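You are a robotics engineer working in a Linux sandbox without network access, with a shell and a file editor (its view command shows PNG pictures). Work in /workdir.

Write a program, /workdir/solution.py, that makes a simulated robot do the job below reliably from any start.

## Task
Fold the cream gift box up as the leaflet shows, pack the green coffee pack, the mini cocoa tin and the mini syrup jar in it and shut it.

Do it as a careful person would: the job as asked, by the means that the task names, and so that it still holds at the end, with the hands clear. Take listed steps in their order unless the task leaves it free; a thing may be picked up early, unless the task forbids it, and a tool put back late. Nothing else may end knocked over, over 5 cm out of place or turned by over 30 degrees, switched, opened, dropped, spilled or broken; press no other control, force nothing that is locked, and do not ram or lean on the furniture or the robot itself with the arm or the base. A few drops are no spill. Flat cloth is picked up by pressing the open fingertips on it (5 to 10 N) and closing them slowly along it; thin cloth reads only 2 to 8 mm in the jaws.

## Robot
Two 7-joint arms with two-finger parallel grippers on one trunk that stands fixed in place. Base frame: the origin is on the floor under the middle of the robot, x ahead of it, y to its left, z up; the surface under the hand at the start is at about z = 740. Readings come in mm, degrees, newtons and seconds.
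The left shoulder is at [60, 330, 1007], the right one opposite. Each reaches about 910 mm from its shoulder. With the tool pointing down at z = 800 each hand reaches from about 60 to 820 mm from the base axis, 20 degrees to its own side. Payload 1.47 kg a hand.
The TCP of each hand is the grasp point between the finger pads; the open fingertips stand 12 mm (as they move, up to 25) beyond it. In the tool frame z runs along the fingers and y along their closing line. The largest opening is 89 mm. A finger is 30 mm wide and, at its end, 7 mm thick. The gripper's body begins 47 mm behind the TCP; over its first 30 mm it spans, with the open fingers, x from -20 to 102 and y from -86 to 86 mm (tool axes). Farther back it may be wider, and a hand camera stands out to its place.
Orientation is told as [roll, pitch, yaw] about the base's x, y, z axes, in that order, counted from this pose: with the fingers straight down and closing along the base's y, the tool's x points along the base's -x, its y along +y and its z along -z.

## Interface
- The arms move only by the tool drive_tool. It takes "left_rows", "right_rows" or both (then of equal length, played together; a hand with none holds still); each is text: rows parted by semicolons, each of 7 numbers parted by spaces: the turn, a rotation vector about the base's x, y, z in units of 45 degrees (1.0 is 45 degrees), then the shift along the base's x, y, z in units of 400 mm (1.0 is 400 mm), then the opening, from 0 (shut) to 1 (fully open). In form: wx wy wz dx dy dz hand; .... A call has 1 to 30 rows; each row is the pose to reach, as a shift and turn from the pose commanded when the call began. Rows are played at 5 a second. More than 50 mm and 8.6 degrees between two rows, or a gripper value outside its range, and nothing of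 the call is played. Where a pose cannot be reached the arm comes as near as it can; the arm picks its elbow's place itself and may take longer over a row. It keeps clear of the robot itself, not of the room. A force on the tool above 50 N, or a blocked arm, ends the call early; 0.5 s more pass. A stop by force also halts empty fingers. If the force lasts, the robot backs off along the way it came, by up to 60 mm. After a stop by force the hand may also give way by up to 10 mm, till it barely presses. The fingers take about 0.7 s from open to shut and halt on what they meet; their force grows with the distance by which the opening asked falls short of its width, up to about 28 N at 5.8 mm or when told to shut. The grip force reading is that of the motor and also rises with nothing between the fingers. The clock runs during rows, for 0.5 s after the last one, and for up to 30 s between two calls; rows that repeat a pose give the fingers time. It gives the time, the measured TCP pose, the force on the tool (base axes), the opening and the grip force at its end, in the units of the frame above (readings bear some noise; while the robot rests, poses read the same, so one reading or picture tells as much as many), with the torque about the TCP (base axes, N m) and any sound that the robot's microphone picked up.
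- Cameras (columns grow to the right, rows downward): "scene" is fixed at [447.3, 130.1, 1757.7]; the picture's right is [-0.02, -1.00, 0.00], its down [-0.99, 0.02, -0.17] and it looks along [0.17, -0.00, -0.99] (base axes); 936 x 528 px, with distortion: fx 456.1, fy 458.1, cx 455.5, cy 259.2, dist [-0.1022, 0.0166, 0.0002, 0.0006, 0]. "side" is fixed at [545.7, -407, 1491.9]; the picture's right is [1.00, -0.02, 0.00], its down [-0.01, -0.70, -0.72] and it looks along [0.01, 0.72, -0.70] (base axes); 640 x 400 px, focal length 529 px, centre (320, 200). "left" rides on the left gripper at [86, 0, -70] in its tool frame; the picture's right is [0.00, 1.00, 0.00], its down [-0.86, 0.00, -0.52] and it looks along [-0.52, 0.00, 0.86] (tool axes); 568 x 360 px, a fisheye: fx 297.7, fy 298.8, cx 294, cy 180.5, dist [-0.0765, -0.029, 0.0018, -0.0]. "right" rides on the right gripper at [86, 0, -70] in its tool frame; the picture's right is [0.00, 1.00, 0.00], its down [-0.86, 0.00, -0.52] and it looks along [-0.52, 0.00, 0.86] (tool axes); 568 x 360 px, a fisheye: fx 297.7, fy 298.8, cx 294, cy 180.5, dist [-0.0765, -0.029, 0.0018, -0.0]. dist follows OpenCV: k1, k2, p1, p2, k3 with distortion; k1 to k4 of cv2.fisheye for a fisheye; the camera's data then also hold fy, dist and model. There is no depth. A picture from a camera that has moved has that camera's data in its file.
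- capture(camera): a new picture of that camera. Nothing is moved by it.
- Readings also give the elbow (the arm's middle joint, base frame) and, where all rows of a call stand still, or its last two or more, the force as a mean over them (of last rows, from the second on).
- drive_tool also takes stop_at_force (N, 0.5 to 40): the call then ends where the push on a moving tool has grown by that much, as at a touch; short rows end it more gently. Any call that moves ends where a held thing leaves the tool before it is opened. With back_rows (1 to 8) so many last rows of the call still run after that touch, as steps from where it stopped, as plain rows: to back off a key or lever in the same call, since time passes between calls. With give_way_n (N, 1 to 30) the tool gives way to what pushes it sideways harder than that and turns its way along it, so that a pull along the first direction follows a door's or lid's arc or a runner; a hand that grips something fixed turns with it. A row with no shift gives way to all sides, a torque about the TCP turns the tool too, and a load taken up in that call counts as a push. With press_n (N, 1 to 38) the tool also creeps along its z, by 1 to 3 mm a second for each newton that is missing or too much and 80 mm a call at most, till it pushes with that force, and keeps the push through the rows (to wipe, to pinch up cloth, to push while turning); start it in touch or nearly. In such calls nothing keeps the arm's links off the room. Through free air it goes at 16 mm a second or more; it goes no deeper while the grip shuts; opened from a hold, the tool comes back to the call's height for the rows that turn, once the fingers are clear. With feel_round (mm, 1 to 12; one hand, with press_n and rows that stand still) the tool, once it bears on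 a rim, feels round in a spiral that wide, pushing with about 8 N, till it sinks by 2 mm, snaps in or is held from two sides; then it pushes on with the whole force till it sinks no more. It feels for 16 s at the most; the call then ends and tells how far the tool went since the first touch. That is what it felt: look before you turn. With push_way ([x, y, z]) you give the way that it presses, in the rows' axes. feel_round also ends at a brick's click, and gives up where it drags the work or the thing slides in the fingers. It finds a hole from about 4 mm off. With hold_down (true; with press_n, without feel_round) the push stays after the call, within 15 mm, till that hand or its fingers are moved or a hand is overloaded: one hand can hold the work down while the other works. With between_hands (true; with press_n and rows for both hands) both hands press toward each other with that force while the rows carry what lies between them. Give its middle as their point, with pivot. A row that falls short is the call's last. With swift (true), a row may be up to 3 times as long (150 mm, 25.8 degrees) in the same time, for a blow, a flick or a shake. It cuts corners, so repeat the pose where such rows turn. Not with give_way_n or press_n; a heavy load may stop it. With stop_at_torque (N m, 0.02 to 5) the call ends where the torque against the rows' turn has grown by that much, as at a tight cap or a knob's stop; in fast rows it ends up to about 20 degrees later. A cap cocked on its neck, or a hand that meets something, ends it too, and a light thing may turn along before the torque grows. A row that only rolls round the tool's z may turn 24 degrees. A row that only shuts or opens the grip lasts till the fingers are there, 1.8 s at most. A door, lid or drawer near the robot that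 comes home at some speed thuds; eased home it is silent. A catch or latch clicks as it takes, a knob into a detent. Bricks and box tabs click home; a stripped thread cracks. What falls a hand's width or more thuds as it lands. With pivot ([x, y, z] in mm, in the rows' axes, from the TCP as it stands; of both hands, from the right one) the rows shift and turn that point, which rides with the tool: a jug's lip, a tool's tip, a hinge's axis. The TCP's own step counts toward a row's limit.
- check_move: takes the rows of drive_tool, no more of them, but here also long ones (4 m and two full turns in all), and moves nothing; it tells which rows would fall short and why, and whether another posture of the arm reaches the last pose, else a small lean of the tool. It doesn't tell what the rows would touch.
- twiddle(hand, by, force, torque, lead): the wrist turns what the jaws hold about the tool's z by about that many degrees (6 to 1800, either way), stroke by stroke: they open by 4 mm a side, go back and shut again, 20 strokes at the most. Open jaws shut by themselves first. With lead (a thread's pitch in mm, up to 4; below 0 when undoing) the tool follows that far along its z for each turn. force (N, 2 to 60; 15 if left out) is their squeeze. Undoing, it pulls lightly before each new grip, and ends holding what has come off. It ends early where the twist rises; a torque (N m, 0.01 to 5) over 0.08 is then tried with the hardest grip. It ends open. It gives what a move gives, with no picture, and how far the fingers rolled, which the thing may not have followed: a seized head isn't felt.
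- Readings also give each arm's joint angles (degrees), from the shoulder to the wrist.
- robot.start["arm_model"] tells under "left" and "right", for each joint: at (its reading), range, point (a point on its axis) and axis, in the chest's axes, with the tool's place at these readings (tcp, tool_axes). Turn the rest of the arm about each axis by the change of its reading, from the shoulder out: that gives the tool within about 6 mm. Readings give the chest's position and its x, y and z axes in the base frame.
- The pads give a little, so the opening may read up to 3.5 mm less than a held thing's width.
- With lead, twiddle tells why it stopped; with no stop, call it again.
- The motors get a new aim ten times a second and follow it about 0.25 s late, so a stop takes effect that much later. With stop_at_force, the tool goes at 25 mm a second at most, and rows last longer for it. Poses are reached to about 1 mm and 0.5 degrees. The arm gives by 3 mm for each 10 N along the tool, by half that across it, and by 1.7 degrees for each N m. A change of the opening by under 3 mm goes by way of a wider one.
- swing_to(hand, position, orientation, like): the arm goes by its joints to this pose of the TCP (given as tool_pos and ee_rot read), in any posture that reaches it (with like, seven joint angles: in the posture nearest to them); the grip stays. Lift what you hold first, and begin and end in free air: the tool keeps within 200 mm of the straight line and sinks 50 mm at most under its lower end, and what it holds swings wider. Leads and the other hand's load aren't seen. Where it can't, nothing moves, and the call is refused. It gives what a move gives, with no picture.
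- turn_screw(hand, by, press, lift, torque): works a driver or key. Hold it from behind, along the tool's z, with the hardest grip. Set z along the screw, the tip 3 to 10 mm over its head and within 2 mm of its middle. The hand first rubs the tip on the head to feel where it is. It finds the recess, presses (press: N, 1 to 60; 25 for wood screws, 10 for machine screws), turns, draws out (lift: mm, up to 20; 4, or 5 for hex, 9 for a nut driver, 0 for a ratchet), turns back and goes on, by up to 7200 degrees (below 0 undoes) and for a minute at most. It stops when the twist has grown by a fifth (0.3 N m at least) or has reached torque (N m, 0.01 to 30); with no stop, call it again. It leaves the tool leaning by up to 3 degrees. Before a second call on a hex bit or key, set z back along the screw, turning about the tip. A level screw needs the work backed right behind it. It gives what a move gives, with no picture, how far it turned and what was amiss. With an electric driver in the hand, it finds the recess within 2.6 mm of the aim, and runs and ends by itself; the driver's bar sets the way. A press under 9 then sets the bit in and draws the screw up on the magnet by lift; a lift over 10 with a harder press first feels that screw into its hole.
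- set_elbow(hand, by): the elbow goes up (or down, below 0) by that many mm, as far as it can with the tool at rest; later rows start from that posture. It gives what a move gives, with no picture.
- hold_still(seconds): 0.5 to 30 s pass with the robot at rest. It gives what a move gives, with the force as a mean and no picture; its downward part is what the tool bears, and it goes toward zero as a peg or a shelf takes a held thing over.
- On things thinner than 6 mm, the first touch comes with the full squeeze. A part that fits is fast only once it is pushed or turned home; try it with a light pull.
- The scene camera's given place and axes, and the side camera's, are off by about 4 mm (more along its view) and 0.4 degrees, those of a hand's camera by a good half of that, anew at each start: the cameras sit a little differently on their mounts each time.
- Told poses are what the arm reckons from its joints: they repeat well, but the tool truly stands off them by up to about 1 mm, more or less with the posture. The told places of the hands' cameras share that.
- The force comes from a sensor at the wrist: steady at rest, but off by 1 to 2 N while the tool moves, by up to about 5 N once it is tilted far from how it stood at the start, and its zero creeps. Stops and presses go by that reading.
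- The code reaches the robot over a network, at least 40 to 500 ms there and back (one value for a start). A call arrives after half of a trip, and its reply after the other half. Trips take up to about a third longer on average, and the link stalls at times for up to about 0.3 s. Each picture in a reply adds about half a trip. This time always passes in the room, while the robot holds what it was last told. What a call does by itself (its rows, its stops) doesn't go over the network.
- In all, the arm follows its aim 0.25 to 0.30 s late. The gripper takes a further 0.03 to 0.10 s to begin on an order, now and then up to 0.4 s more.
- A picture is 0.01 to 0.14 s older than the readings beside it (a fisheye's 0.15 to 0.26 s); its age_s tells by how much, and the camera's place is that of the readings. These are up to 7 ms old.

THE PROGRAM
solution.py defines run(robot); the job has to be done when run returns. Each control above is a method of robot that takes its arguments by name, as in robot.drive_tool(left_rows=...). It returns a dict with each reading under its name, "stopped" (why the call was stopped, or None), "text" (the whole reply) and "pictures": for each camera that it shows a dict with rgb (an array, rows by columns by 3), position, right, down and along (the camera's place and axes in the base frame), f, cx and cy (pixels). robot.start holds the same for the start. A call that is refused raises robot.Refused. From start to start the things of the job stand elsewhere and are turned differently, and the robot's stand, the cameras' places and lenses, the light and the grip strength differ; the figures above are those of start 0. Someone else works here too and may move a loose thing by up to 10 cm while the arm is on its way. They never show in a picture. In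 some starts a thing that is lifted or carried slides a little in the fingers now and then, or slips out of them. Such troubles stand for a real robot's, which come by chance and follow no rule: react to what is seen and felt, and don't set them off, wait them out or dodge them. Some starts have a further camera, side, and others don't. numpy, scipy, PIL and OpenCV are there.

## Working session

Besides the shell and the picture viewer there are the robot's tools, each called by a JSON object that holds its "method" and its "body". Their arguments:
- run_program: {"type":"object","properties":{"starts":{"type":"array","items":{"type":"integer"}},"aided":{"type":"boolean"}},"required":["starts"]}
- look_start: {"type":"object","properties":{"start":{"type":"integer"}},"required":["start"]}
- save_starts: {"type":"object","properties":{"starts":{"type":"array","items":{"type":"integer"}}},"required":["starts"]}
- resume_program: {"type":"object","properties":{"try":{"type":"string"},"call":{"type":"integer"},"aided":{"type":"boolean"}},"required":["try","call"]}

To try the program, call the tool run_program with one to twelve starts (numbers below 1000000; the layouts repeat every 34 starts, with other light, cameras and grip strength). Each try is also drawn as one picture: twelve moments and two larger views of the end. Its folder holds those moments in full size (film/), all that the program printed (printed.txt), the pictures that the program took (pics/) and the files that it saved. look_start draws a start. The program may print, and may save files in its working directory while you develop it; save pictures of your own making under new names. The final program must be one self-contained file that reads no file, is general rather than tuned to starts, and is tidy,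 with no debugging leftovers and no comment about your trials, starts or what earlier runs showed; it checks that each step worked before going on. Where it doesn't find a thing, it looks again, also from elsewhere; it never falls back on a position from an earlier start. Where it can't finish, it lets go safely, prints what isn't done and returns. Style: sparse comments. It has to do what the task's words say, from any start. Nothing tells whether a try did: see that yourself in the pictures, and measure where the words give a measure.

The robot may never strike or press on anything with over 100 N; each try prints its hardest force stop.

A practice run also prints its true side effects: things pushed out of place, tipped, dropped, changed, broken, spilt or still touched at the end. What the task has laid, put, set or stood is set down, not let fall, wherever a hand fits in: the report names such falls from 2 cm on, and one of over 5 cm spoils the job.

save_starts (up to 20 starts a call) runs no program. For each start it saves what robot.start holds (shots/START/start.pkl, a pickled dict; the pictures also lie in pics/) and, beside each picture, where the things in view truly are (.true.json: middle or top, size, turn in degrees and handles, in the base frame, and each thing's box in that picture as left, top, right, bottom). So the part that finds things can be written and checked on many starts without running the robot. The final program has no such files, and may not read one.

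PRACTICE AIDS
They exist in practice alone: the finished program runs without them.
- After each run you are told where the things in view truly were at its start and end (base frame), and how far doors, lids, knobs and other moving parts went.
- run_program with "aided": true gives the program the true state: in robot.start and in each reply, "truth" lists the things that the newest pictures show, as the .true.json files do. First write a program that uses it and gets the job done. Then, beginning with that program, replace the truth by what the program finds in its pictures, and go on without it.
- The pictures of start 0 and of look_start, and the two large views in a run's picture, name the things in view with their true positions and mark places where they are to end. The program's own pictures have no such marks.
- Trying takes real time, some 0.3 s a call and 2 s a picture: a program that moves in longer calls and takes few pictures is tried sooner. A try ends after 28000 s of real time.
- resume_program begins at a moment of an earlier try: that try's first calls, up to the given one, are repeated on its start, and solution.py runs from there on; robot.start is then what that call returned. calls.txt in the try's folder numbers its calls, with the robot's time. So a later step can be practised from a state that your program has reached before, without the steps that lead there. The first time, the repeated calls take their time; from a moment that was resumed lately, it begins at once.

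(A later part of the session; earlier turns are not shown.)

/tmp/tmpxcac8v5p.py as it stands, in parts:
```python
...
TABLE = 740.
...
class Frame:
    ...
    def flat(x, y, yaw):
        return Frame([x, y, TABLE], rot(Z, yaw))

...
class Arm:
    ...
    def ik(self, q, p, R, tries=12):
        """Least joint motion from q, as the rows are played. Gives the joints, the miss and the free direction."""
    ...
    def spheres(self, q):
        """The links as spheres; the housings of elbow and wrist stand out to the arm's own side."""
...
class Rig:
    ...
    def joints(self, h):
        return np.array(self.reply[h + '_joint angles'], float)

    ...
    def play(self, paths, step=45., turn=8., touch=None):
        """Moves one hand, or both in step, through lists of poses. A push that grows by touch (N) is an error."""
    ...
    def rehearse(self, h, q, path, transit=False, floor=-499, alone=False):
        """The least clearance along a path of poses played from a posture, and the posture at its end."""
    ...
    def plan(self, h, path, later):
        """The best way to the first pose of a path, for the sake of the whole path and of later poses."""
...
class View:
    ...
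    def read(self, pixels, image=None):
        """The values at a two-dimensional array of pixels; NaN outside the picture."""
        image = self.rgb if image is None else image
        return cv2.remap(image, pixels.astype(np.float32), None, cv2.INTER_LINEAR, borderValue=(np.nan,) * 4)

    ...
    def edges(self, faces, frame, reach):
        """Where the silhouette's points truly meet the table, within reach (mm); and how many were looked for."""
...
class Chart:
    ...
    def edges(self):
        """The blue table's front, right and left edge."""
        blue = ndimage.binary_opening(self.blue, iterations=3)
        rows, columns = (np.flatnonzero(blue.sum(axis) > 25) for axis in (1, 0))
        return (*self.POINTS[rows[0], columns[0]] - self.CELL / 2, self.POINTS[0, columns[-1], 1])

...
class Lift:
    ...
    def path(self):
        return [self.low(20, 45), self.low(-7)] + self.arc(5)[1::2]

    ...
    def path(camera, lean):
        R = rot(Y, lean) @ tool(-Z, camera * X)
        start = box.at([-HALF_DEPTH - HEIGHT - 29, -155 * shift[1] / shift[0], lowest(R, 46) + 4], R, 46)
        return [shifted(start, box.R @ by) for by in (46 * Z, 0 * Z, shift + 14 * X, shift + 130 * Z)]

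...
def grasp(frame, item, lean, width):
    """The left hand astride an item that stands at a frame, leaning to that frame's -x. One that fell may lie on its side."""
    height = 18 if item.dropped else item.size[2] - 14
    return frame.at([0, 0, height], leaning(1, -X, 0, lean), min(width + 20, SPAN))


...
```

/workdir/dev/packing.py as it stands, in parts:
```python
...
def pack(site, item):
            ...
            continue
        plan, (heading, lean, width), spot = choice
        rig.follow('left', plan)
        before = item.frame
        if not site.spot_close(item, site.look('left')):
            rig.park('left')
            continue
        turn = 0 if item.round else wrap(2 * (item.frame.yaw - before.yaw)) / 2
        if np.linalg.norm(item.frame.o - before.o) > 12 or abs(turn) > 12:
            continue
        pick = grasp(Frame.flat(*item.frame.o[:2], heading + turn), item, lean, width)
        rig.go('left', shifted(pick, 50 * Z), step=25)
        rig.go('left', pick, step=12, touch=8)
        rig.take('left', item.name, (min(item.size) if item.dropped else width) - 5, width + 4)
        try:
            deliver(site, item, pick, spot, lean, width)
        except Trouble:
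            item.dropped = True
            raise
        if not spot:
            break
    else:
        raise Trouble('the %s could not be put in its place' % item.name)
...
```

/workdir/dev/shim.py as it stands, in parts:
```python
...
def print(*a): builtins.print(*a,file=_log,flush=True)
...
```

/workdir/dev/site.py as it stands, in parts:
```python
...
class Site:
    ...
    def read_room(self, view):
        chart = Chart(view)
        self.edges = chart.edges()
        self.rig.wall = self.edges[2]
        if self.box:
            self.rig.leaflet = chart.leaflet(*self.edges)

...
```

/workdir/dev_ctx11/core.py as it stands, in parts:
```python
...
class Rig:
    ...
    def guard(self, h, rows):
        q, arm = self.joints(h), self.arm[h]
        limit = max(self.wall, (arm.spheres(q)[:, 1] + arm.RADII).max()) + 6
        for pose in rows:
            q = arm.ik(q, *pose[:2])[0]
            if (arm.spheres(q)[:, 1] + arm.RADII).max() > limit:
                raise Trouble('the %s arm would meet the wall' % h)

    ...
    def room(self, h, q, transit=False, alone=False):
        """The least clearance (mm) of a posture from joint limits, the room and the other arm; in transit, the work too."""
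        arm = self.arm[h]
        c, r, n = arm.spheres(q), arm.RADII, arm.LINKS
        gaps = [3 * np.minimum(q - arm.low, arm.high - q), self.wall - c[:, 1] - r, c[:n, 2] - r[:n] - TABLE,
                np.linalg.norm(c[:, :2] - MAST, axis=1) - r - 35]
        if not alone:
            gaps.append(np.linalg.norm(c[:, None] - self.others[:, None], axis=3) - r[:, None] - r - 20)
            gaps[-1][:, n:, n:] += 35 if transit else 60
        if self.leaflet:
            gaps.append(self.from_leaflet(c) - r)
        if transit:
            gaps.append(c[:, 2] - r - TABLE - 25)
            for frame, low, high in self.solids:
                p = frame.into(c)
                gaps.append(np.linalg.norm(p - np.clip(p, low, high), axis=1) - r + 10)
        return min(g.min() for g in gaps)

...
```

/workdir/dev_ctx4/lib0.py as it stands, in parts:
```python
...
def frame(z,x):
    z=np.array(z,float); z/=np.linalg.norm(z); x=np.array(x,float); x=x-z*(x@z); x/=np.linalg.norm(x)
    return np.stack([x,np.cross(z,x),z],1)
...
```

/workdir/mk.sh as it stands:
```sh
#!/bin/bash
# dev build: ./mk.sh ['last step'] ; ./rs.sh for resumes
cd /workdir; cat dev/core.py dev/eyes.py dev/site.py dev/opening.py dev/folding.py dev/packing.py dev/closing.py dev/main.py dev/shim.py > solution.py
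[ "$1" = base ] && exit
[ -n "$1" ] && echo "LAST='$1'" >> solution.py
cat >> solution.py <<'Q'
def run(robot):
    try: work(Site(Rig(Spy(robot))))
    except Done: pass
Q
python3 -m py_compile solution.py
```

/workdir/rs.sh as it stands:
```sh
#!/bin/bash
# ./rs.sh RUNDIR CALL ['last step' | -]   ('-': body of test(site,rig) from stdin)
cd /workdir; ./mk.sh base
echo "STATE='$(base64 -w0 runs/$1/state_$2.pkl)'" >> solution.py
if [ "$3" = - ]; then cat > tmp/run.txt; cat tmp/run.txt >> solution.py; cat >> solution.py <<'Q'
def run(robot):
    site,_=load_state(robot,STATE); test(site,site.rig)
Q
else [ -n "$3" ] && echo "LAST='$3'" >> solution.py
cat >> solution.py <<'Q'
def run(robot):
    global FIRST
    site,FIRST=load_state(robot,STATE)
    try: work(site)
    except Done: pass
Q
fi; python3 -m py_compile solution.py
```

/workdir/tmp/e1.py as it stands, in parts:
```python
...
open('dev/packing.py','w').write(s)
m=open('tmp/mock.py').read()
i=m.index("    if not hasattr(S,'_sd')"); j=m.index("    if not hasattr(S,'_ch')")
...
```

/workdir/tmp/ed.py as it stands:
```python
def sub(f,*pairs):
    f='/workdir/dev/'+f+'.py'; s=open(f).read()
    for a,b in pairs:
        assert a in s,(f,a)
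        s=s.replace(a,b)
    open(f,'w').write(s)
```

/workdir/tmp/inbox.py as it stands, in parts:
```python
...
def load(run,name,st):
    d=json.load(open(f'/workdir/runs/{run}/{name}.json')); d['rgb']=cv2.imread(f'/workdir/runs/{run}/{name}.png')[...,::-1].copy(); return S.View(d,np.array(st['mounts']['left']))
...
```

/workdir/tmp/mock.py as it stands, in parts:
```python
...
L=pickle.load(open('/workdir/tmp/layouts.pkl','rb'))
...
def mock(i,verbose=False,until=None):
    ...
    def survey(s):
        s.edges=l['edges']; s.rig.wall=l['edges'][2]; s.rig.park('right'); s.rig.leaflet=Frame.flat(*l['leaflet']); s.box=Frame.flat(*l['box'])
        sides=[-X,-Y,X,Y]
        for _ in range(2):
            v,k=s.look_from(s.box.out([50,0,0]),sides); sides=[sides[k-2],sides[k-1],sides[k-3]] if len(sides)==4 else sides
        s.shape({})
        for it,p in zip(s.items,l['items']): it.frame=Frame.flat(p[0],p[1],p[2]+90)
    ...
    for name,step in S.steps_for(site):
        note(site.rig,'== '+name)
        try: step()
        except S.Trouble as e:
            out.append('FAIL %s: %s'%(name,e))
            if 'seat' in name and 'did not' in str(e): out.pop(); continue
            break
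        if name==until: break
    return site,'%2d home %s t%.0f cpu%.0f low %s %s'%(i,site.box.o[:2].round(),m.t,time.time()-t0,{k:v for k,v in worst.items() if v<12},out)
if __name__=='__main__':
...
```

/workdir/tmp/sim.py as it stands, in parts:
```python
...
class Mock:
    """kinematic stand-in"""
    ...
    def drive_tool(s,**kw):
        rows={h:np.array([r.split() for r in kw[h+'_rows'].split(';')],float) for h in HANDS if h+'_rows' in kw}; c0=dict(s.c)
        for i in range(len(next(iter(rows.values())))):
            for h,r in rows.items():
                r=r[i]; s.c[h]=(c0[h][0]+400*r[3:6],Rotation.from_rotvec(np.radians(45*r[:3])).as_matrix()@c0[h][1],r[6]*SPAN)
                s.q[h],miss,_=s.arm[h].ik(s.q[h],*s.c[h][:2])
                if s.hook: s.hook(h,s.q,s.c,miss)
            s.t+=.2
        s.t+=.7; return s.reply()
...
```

```bash
cd /workdir && python3 - <<'E'
import json
for l in open('/workdir/runs/074_start314/joints.txt'):
    r=json.loads(l)
    if 15<=r[0]<=43 or 56<=r[0]<=82: print(r[0],'L',r[2],r[3],r[5],'R',r[8],r[9],r[11])
E
ls runs/074_start314/film; sed -n 41,50p runs/074_start314/log.txt | cut -c1-200; head -20 runs/074_start314/printed.txt
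```

```text
17 L [557.9, 129.6, 774.3] [-0.2, -34.9, -81.3] [-0.1, -0.6, -0.3] R [458.7, 55.6, 809.4] [-0.7, -0.1, 4.4] [0.1, 0.1, -0.2]
18 L [558.0, 129.2, 772.0] [-0.2, -34.9, -81.3] [-0.3, -0.8, -0.5] R [458.7, 55.6, 809.4] [-0.7, -0.1, 4.4] [0.4, -0.2, -0.1]
19 L [558.2, 129.2, 771.5] [-0.1, -35.0, -81.4] [-0.7, -0.6, 1.1] R [458.6, 55.6, 809.4] [-0.7, -0.1, 4.4] [0.3, -0.2, -0.1]
20 L [558.1, 129.1, 771.4] [-0.1, -35.0, -81.4] [-2.3, -0.3, 5.9] R [458.6, 55.6, 809.5] [-0.7, -0.1, 4.4] [0.4, -0.1, -0.4]
21 L [558.0, 129.2, 771.2] [0.1, -35.1, -81.5] [-4.3, 0.5, 13.2] R [458.5, 55.6, 809.6] [-0.7, -0.1, 4.4] [0.3, -0.2, -0.1]
22 L [557.9, 129.2, 771.1] [0.5, -35.3, -81.8] [-5.1, -0.2, 21.2] R [458.3, 55.5, 809.7] [-0.7, -0.2, 4.4] [0.3, 0.1, -0.1]
23 L [557.8, 129.3, 771.0] [0.9, -35.4, -82.0] [-5.2, -0.1, 27.2] R [458.3, 55.5, 809.7] [-0.7, -0.2, 4.4] [0.4, -0.1, -0.2]
24 L [557.6, 129.3, 771.0] [1.3, -35.5, -82.2] [-1.9, -0.6, 27.2] R [458.3, 55.5, 809.7] [-0.7, -0.2, 4.4] [0.3, -0.2, -0.2]
27 L [557.6, 129.3, 771.0] [1.3, -35.5, -82.2] [-2.1, -0.5, 27.8] R [458.5, 55.9, 769.8] [-0.7, -0.1, 4.4] [0.3, -0.3, 0.1]
28 L [557.6, 129.3, 771.0] [1.3, -35.5, -82.2] [-2.1, -0.6, 27.6] R [459.0, 55.7, 769.5] [-0.7, -0.1, 4.4] [0.1, 0.0, -0.1]
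29 L [557.6, 129.3, 771.0] [1.3, -35.5, -82.2] [-2.0, -0.7, 27.5] R [458.8, 55.5, 768.8] [-0.7, -0.2, 4.4] [0.3, -0.2, -0.2]
30 L [557.6, 129.3, 771.0] [1.3, -35.5, -82.2] [-2.0, -0.7, 27.5] R [459.0, 55.5, 768.2] [-0.7, -0.2, 4.4] [0.9, 0.1, 0.3]
31 L [557.6, 129.3, 771.0] [1.3, -35.5, -82.2] [-2.1, -0.6, 27.3] R [458.6, 55.5, 768.1] [-0.7, -0.2, 4.4] [0.6, 0.0, 0.5]
32 L [557.6, 129.3, 771.0] [1.3, -35.5, -82.2] [-1.9, -0.7, 27.3] R [458.8, 55.6, 768.0] [-0.6, -0.2, 4.4] [-0.5, -0.8, 3.1]
33 L [557.7, 129.3, 771.0] [1.3, -35.5, -82.2] [-2.0, -0.6, 27.4] R [432.4, 51.9, 765.2] [-0.7, -0.2, 4.4] [0.6, -0.1, -0.2]
34 L [557.7, 129.3, 771.0] [1.3, -35.5, -82.2] [-2.1, -0.7, 27.8] R [438.2, 53.2, 765.7] [-0.7, -0.1, 4.4] [0.1, 0.0, -0.1]
35 L [557.7, 129.3, 771.0] [1.3, -35.5, -82.2] [-2.2, -0.5, 27.7] R [439.6, 52.9, 765.3] [-0.7, -0.1, 4.4] [0.1, -0.2, 0.2]
36 L [557.7, 129.3, 771.0] [1.3, -35.5, -82.2] [-2.1, -0.7, 27.4] R [440.0, 53.1, 765.4] [-0.7, 0.0, 4.5] [-2.6, -0.6, 0.6]
37 L [557.7, 129.3, 771.0] [1.3, -35.5, -82.2] [-1.8, -0.6, 27.3] R [440.1, 53.1, 765.5] [-0.7, 0.1, 4.6] [-4.6, -1.0, 1.4]
38 L [557.7, 129.3, 771.0] [1.3, -35.5, -82.2] [-1.7, -0.8, 27.2] R [440.2, 53.2, 765.5] [-0.7, 0.2, 4.7] [-6.4, -1.6, 2.4]
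39 L [557.7, 129.3, 771.0] [1.3, -35.5, -82.2] [-1.7, -0.6, 27.4] R [440.3, 54.5, 765.3] [-0.7, 0.4, 4.9] [-9.3, -2.6, 3.4]
40 L [558.0, 129.3, 771.0] [1.5, -35.6, -82.3] [0.4, -1.2, 25.9] R [441.6, 48.2, 767.2] [7.6, 0.6, 14.3] [-7.9, -1.8, 3.2]
41 L [560.0, 130.6, 771.6] [1.8, -35.7, -82.3] [-0.9, 0.0, 2.1] R [444.2, 52.5, 780.2] [0.0, -24.2, 9.1] [0.1, -0.1, 0.3]
42 L [553.6, 169.1, 828.3] [1.8, -35.7, -82.3] [-0.2, -1.0, -0.8] R [442.8, 52.4, 779.1] [-0.2, -24.1, 9.2] [0.1, -0.3, -0.1]
43 L [553.8, 169.1, 828.3] [1.8, -35.7, -82.3] [-0.2, -1.1, -0.6] R [414.8, 47.2, 842.5] [-0.2, -24.1, 9.2] [-0.3, -0.2, -0.1]
58 L [558.2, 129.5, 774.3] [-0.3, -35.0, -81.6] [-0.4, -0.6, -0.6] R [459.2, 56.2, 810.1] [-0.9, 0.0, 4.3] [-0.1, -0.8, -0.1]
59 L [557.9, 129.6, 773.1] [-0.2, -35.0, -81.6] [-0.1, -1.0, -0.5] R [459.2, 56.2, 810.1] [-0.9, 0.0, 4.3] [-0.2, -0.5, 0.2]
60 L [557.7, 129.5, 771.5] [-0.2, -35.0, -81.6] [-0.7, -0.9, 1.4] R [459.2, 56.2, 810.1] [-0.9, 0.0, 4.3] [0.1, -0.6, 0.1]
61 L [557.7, 129.5, 771.3] [-0.2, -35.0, -81.6] [-2.2, -0.5, 6.1] R [459.1, 56.2, 810.1] [-0.9, 0.0, 4.3] [0.1, -0.5, 0.1]
62 L [557.8, 129.5, 771.1] [-0.2, -35.0, -81.7] [-5.7, 1.0, 15.0] R [458.9, 56.2, 810.3] [-0.9, 0.0, 4.3] [0.0, -0.7, 0.0]
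63 L [557.6, 129.5, 771.0] [0.5, -35.2, -82.2] [-4.6, -0.2, 23.1] R [458.9, 56.1, 810.3] [-0.9, 0.0, 4.3] [-0.2, -0.6, 0.1]
64 L [557.8, 129.7, 771.1] [0.9, -35.3, -82.4] [-3.3, 0.0, 27.6] R [458.8, 56.1, 810.3] [-0.9, 0.0, 4.2] [0.1, -0.8, 0.2]
65 L [557.7, 129.7, 771.1] [1.1, -35.3, -82.4] [-1.4, -0.3, 26.8] R [458.8, 56.1, 810.3] [-0.9, 0.0, 4.3] [0.0, -0.8, 0.1]
68 L [557.7, 129.7, 771.1] [1.1, -35.3, -82.4] [-1.3, -0.5, 26.8] R [466.7, 53.5, 771.6] [-0.9, -0.1, 6.6] [-0.6, -0.6, 2.3]
69 L [557.7, 129.7, 771.1] [1.1, -35.3, -82.4] [-1.4, -0.5, 26.9] R [466.6, 53.4, 770.4] [-0.8, -0.1, 6.6] [0.4, -0.2, 2.0]
70 L [557.7, 129.6, 771.1] [1.1, -35.3, -82.4] [-1.6, -0.4, 27.1] R [466.4, 53.4, 769.5] [-0.8, -0.1, 6.6] [0.9, -0.4, 2.5]
71 L [557.7, 129.6, 771.1] [1.1, -35.3, -82.4] [-1.4, -0.5, 27.0] R [466.4, 53.4, 769.5] [-0.8, -0.1, 6.6] [1.0, -0.6, 2.4]
72 L [557.7, 129.6, 771.1] [1.1, -35.3, -82.4] [-1.5, -0.4, 26.9] R [466.6, 53.3, 768.6] [-0.8, -0.2, 6.6] [0.9, -0.5, 2.8]
73 L [557.7, 129.6, 771.1] [1.1, -35.3, -82.4] [-1.4, -0.4, 27.1] R [466.6, 53.3, 768.3] [-0.8, -0.2, 6.6] [0.5, -1.0, 3.9]
74 L [557.7, 129.6, 771.1] [1.1, -35.3, -82.4] [-1.4, -0.4, 27.1] R [439.9, 48.3, 765.3] [-0.9, -0.1, 6.6] [-0.8, -0.9, 1.8]
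75 L [557.7, 129.6, 771.1] [1.1, -35.3, -82.4] [-1.4, -0.5, 26.7] R [445.7, 49.8, 765.4] [-0.8, 0.0, 6.7] [-1.6, -0.3, 2.5]
76 L [557.7, 129.6, 771.1] [1.1, -35.3, -82.4] [-1.4, -0.4, 26.9] R [446.9, 50.4, 765.0] [-0.8, 0.0, 6.7] [-1.5, -0.3, 2.8]
77 L [557.7, 129.6, 771.1] [1.1, -35.3, -82.4] [-1.3, -0.6, 26.9] R [448.1, 50.3, 765.4] [-0.8, 0.0, 6.7] [-2.9, -0.7, 3.3]
78 L [557.7, 129.6, 771.1] [1.1, -35.3, -82.4] [-1.1, -0.7, 26.6] R [448.4, 50.4, 765.4] [-0.8, 0.1, 6.8] [-5.5, -1.7, 4.2]
79 L [557.8, 129.6, 771.1] [1.1, -35.3, -82.4] [-1.0, -0.6, 26.5] R [448.6, 50.4, 765.4] [-0.8, 0.2, 6.9] [-7.4, -2.1, 4.9]
80 L [557.8, 129.7, 771.1] [1.1, -35.3, -82.4] [-0.6, -0.5, 26.4] R [448.5, 51.4, 765.2] [-0.9, 0.4, 7.0] [-9.0, -3.2, 5.5]
81 L [558.0, 129.7, 771.1] [1.2, -35.3, -82.3] [-0.4, -0.6, 25.8] R [450.4, 45.0, 767.1] [7.1, 0.3, 16.4] [-8.6, -1.5, 4.6]
82 L [558.4, 129.7, 771.1] [1.2, -35.4, -82.4] [-0.1, -1.0, 25.6] R [454.1, 49.0, 799.9] [0.0, -11.4, 10.7] [-0.2, -0.6, 0.2]
00_0s.png
01_69s.png
02_151s.png
03_195s.png
04_326s.png
05_409s.png
06_529s.png
07_591s.png
08_691s.png
09_735s.png
10_789s.png
11_849s.png
   swing left [-30.  10.  40. 122.  39.  46.  80.] [-28.   9.  37. 122.  40.  47.  80.] 120.3
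locate [557.2 105.6] 10.6 share 0.84/0.84 c57 t122 F=14 box[558, 105, 742] 11 t0
locate [557.4 105.6] 10.6 share 0.78/0.78 c67 t134 F=14 box[558, 105, 741] 11 t0
level -0.1 R c73 t144 F[ 0.5 -1.   3.9] gap25.7/0.1  box[558, 105, 741] 11 t0
edge at 6.5 R c80 t153 F[-9.  -3.2  5.5] gap25.7/0.0 F=8 box[558, 105, 741] 11 t0
lifted R c83 t166 F[-0.6 -0.4 -0.1] gap25.7/0.0 F=59 box[559, 105, 741] 11 t0
plan 0 least 50 swing L c85 t169 F[-0.2 -0.8 -0.9] gap0.0/22.7 F=59 box[558, 105, 742] 11 t0
   swing left [  9. -42.  -2. 143.  -2.  79. -82.] [ 10. -42.  -2. 143.  -2.  79. -82.] 175.8
plan 0 least 90 swing R c88 t177 F[-0.5 -0.2  0.3] gap25.7/0.0 F=59 box[558, 105, 742] 11 t0
   swing right [  6. -42. -12. 142.  -8.  79.  88.] [  4. -42. -10. 142.  -7.  79.  87.] 185.8
```

```bash
cd /workdir && python3 - <<'E'
import pickle,glob,re
out=[]
for d in sorted(glob.glob('runs/06[5-9]_*')+glob.glob('runs/07*')):
    f=sorted(glob.glob(d+'/state_*.pkl'),key=lambda s:int(re.findall(r'state_(\d+)',s)[0]))
    if len(f)>2:
        s=pickle.load(open(f[-1],'rb')); out.append((int(s['wall']-487+25)//50,round((s['wall']-487+25)%50-25,1)))
print(sorted(out))
E
grep -l "leant" runs/06[0-9]*/log.txt runs/07*/log.txt; grep -n "def edges" -A6 dev/eyes.py | tail -8
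```

```text
[(0, np.float64(-4.0)), (0, np.float64(-4.0)), (0, np.float64(-1.0)), (0, np.float64(-1.0)), (0, np.float64(-1.0)), (0, np.float64(-1.0)), (0, np.float64(-1.0)), (0, np.float64(-1.0)), (0, np.float64(-1.0)), (0, np.float64(-1.0)), (0, np.float64(-1.0)), (0, np.float64(-1.0)), (0, np.float64(2.0)), (1, np.float64(-3.0)), (1, np.float64(-3.0)), (1, np.float64(-3.0)), (1, np.float64(-3.0)), (1, np.float64(-3.0)), (1, np.float64(-3.0)), (1, np.float64(-3.0)), (1, np.float64(-3.0)), (1, np.float64(-3.0)), (1, np.float64(0.0)), (1, np.float64(0.0)), (1, np.float64(0.0)), (1, np.float64(0.0)), (2, np.float64(-2.0)), (2, np.float64(-2.0)), (2, np.float64(-2.0)), (2, np.float64(-2.0)), (2, np.float64(1.0)), (2, np.float64(1.0)), (2, np.float64(1.0)), (3, np.float64(-4.0))]
runs/074_start307/log.txt
--
185:    def edges(self):
186-        """The blue table's front, right and left edge."""
187-        blue = ndimage.binary_opening(self.blue, iterations=3)
188-        rows, columns = (np.flatnonzero(blue.sum(axis) > 25) for axis in (1, 0))
189-        return (*self.POINTS[rows[0], columns[0]] - self.CELL / 2, self.POINTS[0, columns[-1], 1])
190-
191-    def within(self, front, right, left, depth):
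```

```bash
cd /workdir && cat > tmp/e2.py <<'E'
import sys; sys.path.insert(0,'tmp')
from ed import sub
sub('core',("""        gaps = [3 * np.minimum(q - arm.low, arm.high - q), self.wall - c[:, 1] - r, c[:n, 2] - r[:n] - TABLE,
""","""        play = np.minimum(q - arm.low, arm.high - q)
        # Near a joint's limit the arm swings its elbow of its own accord.
        gaps = [3 * play, self.wall - c[:, 1] - r - 3 * max(11 - play.min(), 0), c[:n, 2] - r[:n] - TABLE,
"""),("limit = max(self.wall, (arm.spheres(q)[:, 1] + arm.RADII).max()) + 6","limit = max(self.wall, (arm.spheres(q)[:, 1] + arm.RADII).max()) + 4"))
sub('site',("self.rig.wall = self.edges[2]","self.rig.wall = self.edges[2] - 2"))
sub('packing',("""        if np.linalg.norm(item.frame.o - before.o) > 12 or abs(turn) > 12:
            continue
        pick = grasp(Frame.flat(*item.frame.o[:2], heading + turn), item, lean, width)
""","""        pick = grasp(Frame.flat(*item.frame.o[:2], heading + turn), item, lean, width)
        room = rig.rehearse('left', rig.joints('left'), [rig.cmd['left'], pick, *plan.path[2:]])[0]
        if np.linalg.norm(item.frame.o - before.o) > 12 or abs(turn) > 12 or room < min(plan.least - 1, 4):
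            continue
"""))
s=open('tmp/sim.py').read()
s=s.replace("""                if s.hook: s.hook(h,s.q,s.c,miss)
""","""                a=s.arm[h]; q=s.q[h]; over=np.clip(q,a.low+10,a.high-10)-q; over[3]=0
                if over.any():
                    fr=np.linalg.svd(a.ik(q,*s.c[h][:2])[2])[2][-1]; q=a.ik(q+np.clip(.4*fr@over/((fr[over!=0]**2).sum()+.05),-3,3)*fr,*s.c[h][:2])[0]; s.q[h]=q
                if h=='left': s.ymax=max(getattr(s,'ymax',0),(a.spheres(q)[:,1]+a.RADII).max())
                if s.hook: s.hook(h,s.q,s.c,miss)
""")
open('tmp/sim.py','w').write(s)
m=open('tmp/mock.py').read()
m=m.replace("s.rig.wall=l['edges'][2];","s.rig.wall=round((l['edges'][2]-487)/50)*50+487-3.5;")
m=m.replace("return site,'%2d home %s t%.0f cpu%.0f low %s %s'%(i,","return site,'%2d wall%.0f home %s t%.0f cpu%.0f low %s %s'%(i,site.rig.wall+3-m.ymax,")
open('tmp/mock.py','w').write(m)
E
python3 tmp/e2.py; ./mk.sh; OMP_NUM_THREADS=1 timeout 570 python3 tmp/mock.py all 2>&1 | cut -c1-260
```

```text
 0 wall27 home [467. -39.] t502 cpu10 low {} []
 1 wall36 home [478.  18.] t473 cpu9 low {} []
 2 wall18 home [478. -37.] t548 cpu17 low {} ['relay coffee pack']
 3 wall25 home [474.  15.] t495 cpu11 low {'shut the lid': 9} []
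 4 wall20 home [465.  63.] t498 cpu12 low {} []
 5 wall23 home [468. -35.] t486 cpu10 low {'raise the back wall': 3} []
 6 wall22 home [415.  18.] t481 cpu13 low {'turn in the right ears': 10} []
 7 wall16 home [478.  13.] t482 cpu11 low {'shut the lid': 10} []
 8 wall37 home [475.  17.] t460 cpu7 low {'shut the lid': 9} []
 9 wall29 home [519.  18.] t469 cpu8 low {} []
10 wall25 home [472.  19.] t460 cpu8 low {'shut the lid': 9} []
11 wall24 home [453. -38.] t523 cpu11 low {} ['relay coffee pack']
12 wall32 home [468.  20.] t513 cpu15 low {'raise the front wall': 5} []
13 wall4 home [474. -35.] t509 cpu12 low {} []
14 wall12 home [466.  53.] t505 cpu11 low {} []
15 wall20 home [476. -37.] t484 cpu9 low {} []
16 wall35 home [466.  67.] t477 cpu8 low {} []
17 wall19 home [475. -32.] t486 cpu8 low {} []
18 wall19 home [473. -36.] t480 cpu9 low {} []
19 wall19 home [476.  65.] t503 cpu12 low {} []
20 wall28 home [466.  86.] t493 cpu10 low {'turn in the right ears': 2} []
21 wall32 home [475.  11.] t490 cpu12 low {'shut the lid': 5} []
22 wall19 home [475. -42.] t497 cpu10 low {} []
23 wall19 home [465. -33.] t482 cpu8 low {'lock the right wall': 11} []
24 wall18 home [472. -33.] t484 cpu8 low {} []
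25 wall19 home [475. -33.] t485 cpu8 low {} []
26 wall18 home [466. -40.] t489 cpu9 low {} []
27 wall26 home [467.  14.] t479 cpu8 low {} []
28 wall3 home [525.  13.] t480 cpu9 low {} ['relay coffee pack']
29 wall25 home [473.  62.] t493 cpu8 low {} ['relay coffee pack']
30 wall29 home [474.  63.] t475 cpu8 low {} []
31 wall8 home [424.  -1.] t488 cpu11 low {'pack the cocoa tin': 5} ['relay coffee pack']
32 wall30 home [471.  15.] t466 cpu8 low {'shut the lid': 7} []
33 wall16 home [466.  18.] t497 cpu11 low {} []
```

```bash
cd /workdir && cat > tmp/w.py <<'E'
import sys; sys.path.insert(0,'/workdir/tmp')
from mock import *
import mock as M, sim
i=int(sys.argv[1]); wall=round((L[i]['edges'][2]-487)/50)*50+487
old=Mock.__init__
def init(s,start):
    old(s,start)
    def hook(h,q,c,miss):
        if h=='left':
            y=(s.arm[h].spheres(q[h])[:,1]+s.arm[h].RADII); 
            if wall-y.max()<13: print('   near %.0f sph%d'%(wall-y.max(),y.argmax()),q[h].round(),c[h][0].round(),'t%.0f'%s.t)
    s.hook=hook
Mock.__init__=init
print(mock(i,True)[1])
E
for i in 13 28; do OMP_NUM_THREADS=1 python3 tmp/w.py $i | grep -B3 near | cut -c1-150 | head -30; done
```

```text
== find the box  t0
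plan 0 least 52 swing right t0
plan 3 least 28 left t8
   near 5 sph8 [-36. -24.  19. 120.   7.  83. 160.] [ 416.  407. 1082.] t8
== find the box  t0
plan 0 least 54 swing right t0
plan 0 least 30 swing left t8
   near 3 sph3 [  41.  -29.  -27.  119.  -13.   88. -162.] [ 405.  303. 1101.] t8
   near 8 sph3 [  41.  -28.  -26.  112.  -12.   93. -163.] [ 405.  303. 1136.] t8
```

```bash
cd /workdir && ./rs.sh 074_start307 218 'pack the syrup jar' && sed -i 's/^    try: work(site)$/    site.rig.wall-=2\n    try: work(site)/' solution.py && tail -8 solution.py
```

```text
STATE='gASVtxcAAAAAAAB9lCiMBHN0ZXCUjBRwYWNrIHRoZSBjb2ZmZWUgcGFja5SMAW6US9qMA2JveJRdlChHQH2cmygAE89HQCVGD1stALdHQIcgAAAAAABlXZQoXZQoRz/v/5yhQ7n6Rz+D78mgpuZqRwAAAAAAAAAAZV2UKEe/g+/JoKbmakc/7/+coUO5+kcAAAAAAAAAAGVdlChHAAAAAAAAAABHAAAAAAAAAABHP/AAAAAAAABlZYaUjAVlZGdlc5SMFm51bXB5Ll9jb3JlLm11bHRpYXJyYXmUjAZzY2FsYXKUk5SMBW51bXB5lIwFZHR5cGWUk5SMAmY4lImIh5RSlChLA4wBPJROTk5K/////0r/////SwB0lGJDCAAAAAAAKHpAlIaUUpRoDmgUQwgAAAAAACBfwJSGlFKUaA5oFEMIAAAAAADIgECUhpRSlIeUjAR3YWxslGgfjAdsZWFmbGV0lF2UKEdAixCzA82GAEdAbPqc2axCWUdAhyAAAAAAAGVdlChdlChHP+9M/DJ6AH9HP8qc2axCWPVHAAAAAAAAAABlXZQoR7/KnNmsQlj1Rz/vTPwyegB/RwAAAAAAAAAAZV2UKEcAAAAAAAAAAEcAAAAAAAAAAEc/7////////2VlhpSMBm1vdW50c5R9lCiMBXNjZW5llF2UKEc/sdiVyc0zzUfADKdRhiwObEdABnanmEo3NEc/zUoekYHEsEe/mHZXcOt2VEc/qOPENzw8VmWMBGxlZnSUXZQoR0AGeh+M3KZyR7/6in53MyPiR8AW/pRkWmsxRz+Z9U0/Rtq7Rz/As6D849RwR7/GpFFLv45/ZXWMBGhvbWWUXZQoR0B9nJsoABPPR0AlRg9bLQC3R0CHIAAAAAAAZV2UKF2UKEc/8AAAAAAAAEcAAAAAAAAAAEcAAAAAAAAAAGVdlChHAAAAAAAAAABHP/AAAAAAAABHAAAAAAAAAABlXZQoRwAAAAAAAAAARwAAAAAAAAAARz/wAAAAAAAAZWWGlIwGYW5nbGVzlH2UKIwFZnJvbnSUS1SMBGJhY2uUS1WMDmxlZnQgZnJvbnQgZWFylEtajA1sZWZ0IGJhY2sgZWFylEtajAlsZWZ0IHdhbGyUS1qMD3JpZ2h0IGZyb250IGVhcpRLWowOcmlnaHQgYmFjayBlYXKUS1qMCnJpZ2h0IHdhbGyUS1qMCGxlZnQgcmltlEtYjA9sZWZ0IGlubmVyIHdhbGyUS1yMCXJpZ2h0IHJpbZRLWIwQcmlnaHQgaW5uZXIgd2FsbJRLXHWMBWxvb3NllI+UKIwDbGlklJCMBmxvY2tlZJSPlChoLYwFcmlnaHSUkIwFaXRlbXOUXZQoXZQoR0CHvfnMGDAkR0B6yOY0KN09R0CHIAAAAAAAZV2UKF2UKEc/78OnlZWaWEe/vwQA0JjmgkcAAAAAAAAAAGVdlChHP78EANCY5oJHP+/Dp5WVmlhHAAAAAAAAAABlXZQoRwAAAAAAAAAARwAAAAAAAAAARz/wAAAAAAAAZWWGlImGlF2UKEdAgtJOL/JnV0dAe6Mila9uoUdAhyAAAAAAAGVdlChdlChHP+/6zRit1axHv6I85c024ZlHAAAAAAAAAABlXZQoRz+iPOXNNuGZRz/v+s0YrdWsRwAAAAAAAAAAZV2UKEcAAAAAAAAAAEcAAAAAAAAAAEc/8AAAAAAAAGVlhpSJhpRdlChHQIU5GL6ZbadHQHnkKZVzsqFHQIcgAAAAAABlXZQoXZQoRz/vDstnU2E6R7/O1QPFdd/JRwAAAAAAAAAAZV2UKEc/z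tUDxXXfyUc/7w7LZ1NhOkcAAAAAAAAAAGVdlChHAAAAAAAAAABHAAAAAAAAAABHP/AAAAAAAABlZYaUiYaUZYwEaGVsZJR9lIwDY21klH2UKGgtXZQoR0B7MFlErr57R0BZxphR9sZQR0CLDNtVpLnLZV2UKF2UKEe/7sJ+ei0qU0c/ekEBjp4Sjkc/0aPzHYLmtGVdlChHP3k8pUzvl1FHP+//1OuV1GVHv1zyPcsTmwFlXZQoR7/RpArdMo4pRwAAAAAAAAAAR7/uwqfjXnuBZWVHQDwAAAAAAACHlGhJXZQoR0B0oAAAAAAAR8B3wAAAAAAAR0CP/HCstMmRZV2UKF2UKEcAAAAAAAAAAEe/8AAAAAAAAEcAAAAAAAAAAGVdlChHv/AAAAAAAABHAAAAAAAAAABHAAAAAAAAAABlXZQoRwAAAAAAAAAARwAAAAAAAAAAR7/wAAAAAAAAZWVHQEQAAAAAAACHlHWMBXRydXRolH2UKIwOY3JlYW0gZ2lmdCBib3iUfZQojARuYW1llIwOY3JlYW0gZ2lmdCBib3iUjAZjZW50cmWUXZQoR0B9gAAAAAAAR0AoAAAAAAAAR0CHKAAAAAAAZYwEc2l6ZZRdlChHQGdAAAAAAABHQFnAAAAAAABHQAgAAAAAAABljAN5YXeUR8BWgAAAAAAAjAR0aWx0lEsAjApmb290X3RvcF96lF2UKEdAhyAAAAAAAEdAhzgAAAAAAGV1jBFncmVlbiBjb2ZmZWUgcGFja5R9lChodYwRZ3JlZW4gY29mZmVlIHBhY2uUaHddlChHQIe4AAAAAABHQHrwAAAAAABHQIegAAAAAABlaHldlChHQEUAAAAAAABHQFLAAAAAAABHQEAAAAAAAABlaHtHQFhAAAAAAABofEsAaH1dlChHQIcgAAAAAABHQIggAAAAAABldYwGaW5zaWRllH2UKGh1jBVjcmVhbSBnaWZ0IGJveCBpbnNpZGWUjAN0b3CUXZQoR0B9wAAAAAAAR0AoAAAAAAAAR0CHOAAAAAAAZWh5XZQoR0BhwAAAAAAAR0BTAAAAAAAAZWh7R8BWgAAAAAAAdYwObWluaSBjb2NvYSB0aW6UfZQoaHWMDm1pbmkgY29jb2EgdGlulGh3XZQoR0CCyAAAAAAAR0B7wAAAAAAAR0CHsAAAAAAAZWh5XZQoR0BGAAAAAAAAR0BGAAAAAAAAR0BCgAAAAAAAZWh7R8BPAAAAAAAAaHxLAGh9XZQoR0CHIAAAAAAAR0CISAAAAAAAZXWMDm1pbmkgc3lydXAgamFylH2UKGh1jA5taW5pIHN5cnVwIGphcpRod12UKEdAhSAAAAAAAEdAegAAAAAAAEdAh8AAAAAAAGVoeV2UKEdARAAAAAAAAEdARAAAAAAAAEdARAAAAAAAAGVoe0dAXIAAAAAAAGh8SwBofV2UKEdAhyAAAAAAAEdAiGAAAAAAAGV1jBByaWdodCBpbm5lciB3YWxslH2UKIwEbmFtZZSMH2NyZWFtIGdpZnQgYm94IHJpZ2h0IGlubmVyIHdhbGyUjAZjZW50cmWUXZQoR0B9gAAAAAAAR8BSwAAAAAAAR0CIAAAAAAAAZYwHaGFuZGxlc5RdlF2UKEdAfYAAAAAAAEfAUoAAAAAAAEdAh3gAAAAAAGVhjAVtb3Zlc5SMBXR1cm5zlIwEYXhpc5RdlChHv/AAAAAAAABHP4R64UeuFHtHAAAAAAAAAABljAVwaXZvdJRdlChHQH2AAAAAAABHwFLAAAAAAABHQIjIAAAAAABljANub3eUR0BWszMzMzMzjAlzaHV0X29wZW6UXZQoR0BWgAAAAAAARwAAAAAAAAAAZXWMDnJpZ2h0IHdhbGwgdG9wlH2UKGh1jB1jcmVhbSBnaWZ0IGJveCByaWdodCB3YWxsIHRvcJRod12UKEdAfYAAAAAAAEfAU8AAAAAAAEdAiMgAAAAAAGWMBW1vdmVzlIwFdHVybnOUjARheGlzlF2UKEe/8AAAAAAAAEc/hHrhR64Ue0cAAAAAAAAAAGWMBXBpdm90lF2UKEdAfYAAAAAAAEfAVIAAAAAAAEdAiMAAAAAAAGWMA25vd5RHQFYZmZmZmZqMCXNodXRfb3BlbpRdlChHQFaAAAAAAABHAAAAAAAAAABldYwQcmlnaHQgb3V0ZXIgd2FsbJR9lChomYwfY3JlYW0gZ2lmdCBib3ggcmlnaHQgb3V0ZXIgd2FsbJRom12UKEdAfYAAAAAAAEfAVIAAAAAAAEdAh/gAAAAAAGVooIwFdHVybnOUaKJdlChHv/AAAAAAAABHP4R64UeuFHtHAAAAAAAAAABlaKRdlChHQH2AAAAAAABHwFSAAAAAAABHQIcoAAAAAABlaKZHQ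FZZmZmZmZpop12UKEdAVoAAAAAAAEcAAAAAAAAAAGV1jA9yaWdodCBmcm9udCBlYXKUfZQoaJmMHmNyZWFtIGdpZnQgYm94IHJpZ2h0IGZyb250IGVhcpRom12UKEdAe4AAAAAAAEfAU4AAAAAAAEdAiAAAAAAAAGVonV2UXZQoR0B8kAAAAAAAR8BTwAAAAAAAR0CH8AAAAAAAZWFooIwFdHVybnOUaKJdlChHv7wo9cKPXClHAAAAAAAAAABHP++uFHrhR65laKRdlChHQHoQAAAAAABHwFOAAAAAAABHQIgAAAAAAABlaKZHQFZTMzMzMzNop12UKEdAVoAAAAAAAEcAAAAAAAAAAGV1jA5yaWdodCBiYWNrIGVhcpR9lChomYwdY3JlYW0gZ2lmdCBib3ggcmlnaHQgYmFjayBlYXKUaJtdlChHQH+AAAAAAABHwFPAAAAAAABHQIgAAAAAAABlaJ1dlF2UKEdAfmAAAAAAAEfAU8AAAAAAAEdAh/AAAAAAAGVhaKCMBXR1cm5zlGiiXZQoR7+8KPXCj1wpRwAAAAAAAAAAR7/vrhR64UeuZWikXZQoR0CAcAAAAAAAR8BTwAAAAAAAR0CIAAAAAAAAZWimR0BWUzMzMzMzaKddlChHQFaAAAAAAABHAAAAAAAAAABldYwKZnJvbnQgd2FsbJR9lChodYwZY3JlYW0gZ2lmdCBib3ggZnJvbnQgd2FsbJRod12UKEdAeiAAAAAAAEdAKAAAAAAAAEdAh/gAAAAAAGVorYwFdHVybnOUaK9dlChHP4R64UeuFHtHP/AAAAAAAABHAAAAAAAAAABlaLFdlChHQHpQAAAAAABHQCgAAAAAAABHQIcoAAAAAABlaLNHQFTszMzMzM1otF2UKEdAVoAAAAAAAEcAAAAAAAAAAGV1jAliYWNrIHdhbGyUfZQoaHWMGGNyZWFtIGdpZnQgYm94IGJhY2sgd2FsbJRod12UKEdAgHgAAAAAAEdAJgAAAAAAAEdAh/gAAAAAAGVorYwFdHVybnOUaK9dlChHv4R64UeuFHtHv/AAAAAAAABHAAAAAAAAAABlaLFdlChHQIBgAAAAAABHQCYAAAAAAABHQIcoAAAAAABlaLNHQFT5mZmZmZpotF2UKEdAVoAAAAAAAEcAAAAAAAAAAGV1jA5yaWdodCBsaWQgd2luZ5R9lCiMBG5hbWWUjB1jcmVhbSBnaWZ0IGJveCByaWdodCBsaWQgd2luZ5SMBmNlbnRyZZRdlChHQICwAAAAAABHwFZAAAAAAABHQIpYAAAAAABljAdoYW5kbGVzlF2UXZQoR0CAuAAAAAAAR8BaQAAAAAAAR0CKsAAAAAAAZWGMBW1vdmVzlIwFdHVybnOUjARheGlzlF2UKEe/vCj1wo9cKUcAAAAAAAAAAEe/764UeuFHrmWMBXBpdm90lF2UKEdAgLAAAAAAAEfAUcAAAAAAAEdAikAAAAAAAGWMA25vd5RHP9MzMzMzMzOMCXNodXRfb3BlbpRdlChHQFaAAAAAAABHAAAAAAAAAABldYwObGVmdCBmcm9udCBlYXKUfZQoaHWMHWNyZWFtIGdpZnQgYm94IGxlZnQgZnJvbnQgZWFylGh3XZQoR0B7kAAAAAAAR0BZgAAAAAAAR0CIAAAAAAAAZYwHaGFuZGxlc5RdlF2UKEdAfLAAAAAAAEdAWYAAAAAAAEdAh/AAAAAAAGVhaK2MBXR1cm5zlGivXZQoRz+8KPXCj1wpRwAAAAAAAAAAR7/vrhR64UeuZWixXZQoR0B6MAAAAAAAR0BZgAAAAAAAR0CIAAAAAAAAZWizR0BWUzMzMzMzaLRdlChHQFaAAAAAAABHAAAAAAAAAABldYwDbGlklH2UKGh1jBJjcmVhbSBnaWZ0IGJveCBsaWSUaHddlChHQIC4AAAAAABHQCYAAAAAAABHQIpQAAAAAABlaK2MBXR1cm5zlGivXZQoR7+EeuFHrhR7R7/wAAAAAAAARwAAAAAAAAAAZWixXZQoR0CAiAAAAAAAR0AmAAAAAAAAR0CIwAAAAAAAZWizRwAAAAAAAAAAaLRdlChHQFaAAAAAAABHAAAAAAAAAABldYwPbGVmdCBvdXRlciB3YWxslH2UKGh1jB5jcmVhbSBnaWZ0IGJveCBsZWZ0IG91dGVyIHdhbGyUaHddlChHQH2QAAAAAABHQFpAAAAAAABHQIf4AAAAAABlaK2MBXR1cm5zlGivXZQoRz/wAAAAAAAAR7+EeuFHrhR7RwAAAAAAAAAAZWixXZQoR0B9kAAAAAAAR0BaQAAAAAAAR0CHKAAAAAAAZWizR0BWWZmZmZmaaLRdlChHQFaAAAAAAABHAAAAAAAAAABldYwNbGVmdCB3Y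WxsIHRvcJR9lChodYwcY3JlYW0gZ2lmdCBib3ggbGVmdCB3YWxsIHRvcJRod12UKEdAfZAAAAAAAEdAWYAAAAAAAEdAiMgAAAAAAGVorYwFdHVybnOUaK9dlChHP/AAAAAAAABHv4R64UeuFHtHAAAAAAAAAABlaLFdlChHQH2QAAAAAABHQFqAAAAAAABHQIjAAAAAAABlaLNHQFYmZmZmZmZotF2UKEdAVoAAAAAAAEcAAAAAAAAAAGV1jA9sZWZ0IGlubmVyIHdhbGyUfZQoaHWMHmNyZWFtIGdpZnQgYm94IGxlZnQgaW5uZXIgd2FsbJRod12UKEdAfZAAAAAAAEdAWIAAAAAAAEdAiAAAAAAAAGVo+F2UXZQoR0B9kAAAAAAAR0BYgAAAAAAAR0CHeAAAAAAAZWForYwFdHVybnOUaK9dlChHP/AAAAAAAABHv4R64UeuFHtHAAAAAAAAAABlaLFdlChHQH2QAAAAAABHQFjAAAAAAABHQIjIAAAAAABlaLNHQFamZmZmZmZotF2UKEdAVoAAAAAAAEcAAAAAAAAAAGV1jA1sZWZ0IGJhY2sgZWFylH2UKGh1jBxjcmVhbSBnaWZ0IGJveCBsZWZ0IGJhY2sgZWFylGh3XZQoR0B/kAAAAAAAR0BZgAAAAAAAR0CIAAAAAAAAZWj4XZRdlChHQH5wAAAAAABHQFmAAAAAAABHQIfwAAAAAABlYWitjAV0dXJuc5Ror12UKEc/vCj1wo9cKUcAAAAAAAAAAEc/764UeuFHrmVosV2UKEdAgHgAAAAAAEdAWUAAAAAAAEdAiAAAAAAAAGVos0dAVlmZmZmZmmi0XZQoR0BWgAAAAAAARwAAAAAAAAAAZXWMDWxlZnQgbGlkIHdpbmeUfZQoaHWMHGNyZWFtIGdpZnQgYm94IGxlZnQgbGlkIHdpbmeUaHddlChHQIC4AAAAAABHQFwAAAAAAABHQIpYAAAAAABlaPhdlF2UKEdAgMAAAAAAAEdAX8AAAAAAAEdAirAAAAAAAGVhaK2MBXR1cm5zlGivXZQoRz+8KPXCj1wpRwAAAAAAAAAARz/vrhR64UeuZWixXZQoR0CAuAAAAAAAR0BXQAAAAAAAR0CKQAAAAAAAZWizRz/mZmZmZmZmaLRdlChHQFaAAAAAAABHAAAAAAAAAABldYwJdHVjayBmbGFwlH2UKGh1jBhjcmVhbSBnaWZ0IGJveCB0dWNrIGZsYXCUaHddlChHQID4AAAAAABHQCYAAAAAAABHQIyIAAAAAABlaPhdlF2UKEdAgQAAAAAAAEdAJgAAAAAAAEdAjPgAAAAAAGVhaK2MBXR1cm5zlGivXZQoR7+EeuFHrhR7R7/wAAAAAAAARwAAAAAAAAAAZWixXZQoR0CA4AAAAAAAR0AmAAAAAAAAR0CL2AAAAAAAZWizR7/ZmZmZmZmaaLRdlChHQFaAAAAAAABHAAAAAAAAAABldXV1Lg=='
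LAST='pack the syrup jar'
def run(robot):
    global FIRST
    site,FIRST=load_state(robot,STATE)
    site.rig.wall-=2
    try: work(site)
    except Done: pass
```

{"method": "resume_program", "body": {"try": "074_start307", "call": 218, "aided": true}}

```text
start 307: the program ran to its end; ended at 479 s after 106 calls; force stops 0; side effects: none; picture: runs/075_start307/film.png
truly, at the start (base frame, mm): cream gift box middle [570.0, 143.0, 741.0], turned -116.0 degrees; green coffee pack middle [759.0, 431.0, 756.0], turned 97.0 degrees; cream gift box inside top [574.0, 141.0, 743.0], turned -116.0 degrees; mini cocoa tin middle [601.0, 444.0, 758.0], turned -62.0 degrees; mini syrup jar middle [676.0, 416.0, 760.0], turned 114.0 degrees; cream gift box right inner wall middle [494.0, -16.0, 741.0], turned to 0.0 degrees (shut 90.0, open 0.0); cream gift box right wall top middle [506.0, 10.0, 741.0], turned to -0.0 degrees (shut 90.0, open 0.0); cream gift box right outer wall middle [519.0, 36.0, 741.0], turned to -0.0 degrees (shut 90.0, open 0.0); cream gift box right front ear middle [454.0, 74.0, 741.0], turned to -0.0 degrees (shut 90.0, open 0.0); cream gift box right back ear middle [590.0, 9.0, 741.0], turned to 0.0 degrees (shut 90.0, open 0.0); cream gift box front wall middle [501.0, 176.0, 741.0], turned to 0.0 degrees (shut 90.0, open 0.0); cream gift box back wall middle [640.0, 110.0, 741.0], turned to -0.0 degrees (shut 90.0, open 0.0); cream gift box right lid wing middle [665.0, -14.0, 741.0], turned to 0.0 degrees (shut 90.0, open 0.0); cream gift box left front ear middle [550.0, 277.0, 741.0], turned to -0.0 degrees (shut 90.0, open 0.0); cream gift box lid middle [708.0, 77.0, 741.0], turned to -0.0 degrees (shut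 90.0, open 0.0); cream gift box left outer wall middle [622.0, 250.0, 741.0], turned to -0.0 degrees (shut 90.0, open 0.0)
truly, at the end (base frame, mm): cream gift box middle [472.0, 12.0, 741.0], turned -90.0 degrees; green coffee pack middle [475.0, -37.0, 759.0], turned 89.0 degrees; cream gift box inside top [476.0, 12.0, 743.0], turned -90.0 degrees; mini cocoa tin middle [495.0, 16.0, 761.0], turned -88.0 degrees; mini syrup jar middle [462.0, 54.0, 763.0], turned 84.0 degrees; cream gift box left wall top middle [473.0, 102.0, 793.0], turned to 88.6 degrees (shut 90.0, open 0.0); cream gift box front wall middle [418.0, 12.0, 767.0], turned to 83.6 degrees (shut 90.0, open 0.0); cream gift box left front ear middle [441.0, 102.0, 768.0], turned to 89.3 degrees (shut 90.0, open 0.0); cream gift box lid middle [535.0, 11.0, 842.0], turned to 0.0 degrees (shut 90.0, open 0.0); cream gift box left inner wall middle [473.0, 98.0, 768.0], turned to 90.6 degrees (shut 90.0, open 0.0); cream gift box left outer wall middle [473.0, 105.0, 767.0], turned to 89.4 degrees (shut 90.0, open 0.0); cream gift box left lid wing middle [535.0, 112.0, 843.0], turned to 0.7 degrees (shut 90.0, open 0.0); cream gift box tuck flap middle [543.0, 11.0, 913.0], turned to -0.4 degrees (shut 90.0, open 0.0); cream gift box left back ear middle [505.0, 102.0, 768.0], turned to 89.3 degrees (shut 90.0, open 0.0); cream gift box back wall middle [527.0, 11.0, 767.0], turned to 83.8 degrees (shut 90.0, open 0.0); cream gift box right wall top middle [472.0, -79.0, 793.0], turned to 88.4 degrees (shut 90.0, open 0.0)
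truly, parts that move: cream gift box right inner wall turns from 90 (shut) to 0 (open) degrees: 0 at the start, 0 to 106.4 on the way, 90.8 at the end; cream gift box right wall top turns from 90 (shut) to 0 (open) degrees: -0 at the start, -0 to 90.9 on the way, 88.4 at the end; cream gift box right outer wall turns from 90 (shut) to 0 (open) degrees: -0 at the start, -0 to 90.5 on the way, 89.4 at the end; cream gift box right front ear turns from 90 (shut) to 0 (open) degrees: -0 at the start, -0 to 142.9 on the way, 89.3 at the end; cream gift box right back ear turns from 90 (shut) to 0 (open) degrees: 0 at the start, -0.8 to 151.6 on the way, 89.4 at the end; cream gift box front wall turns from 90 (shut) to 0 (open) degrees: 0 at the start, 0 to 91.6 on the way, 83.6 at the end; cream gift box back wall turns from 90 (shut) to 0 (open) degrees: -0 at the start, -0 to 139.8 on the way, 83.8 at the end; cream gift box right lid wing turns from 90 (shut) to 0 (open) degrees: 0 at the start, 0 to 0.4 on the way, 0.3 at the end
```

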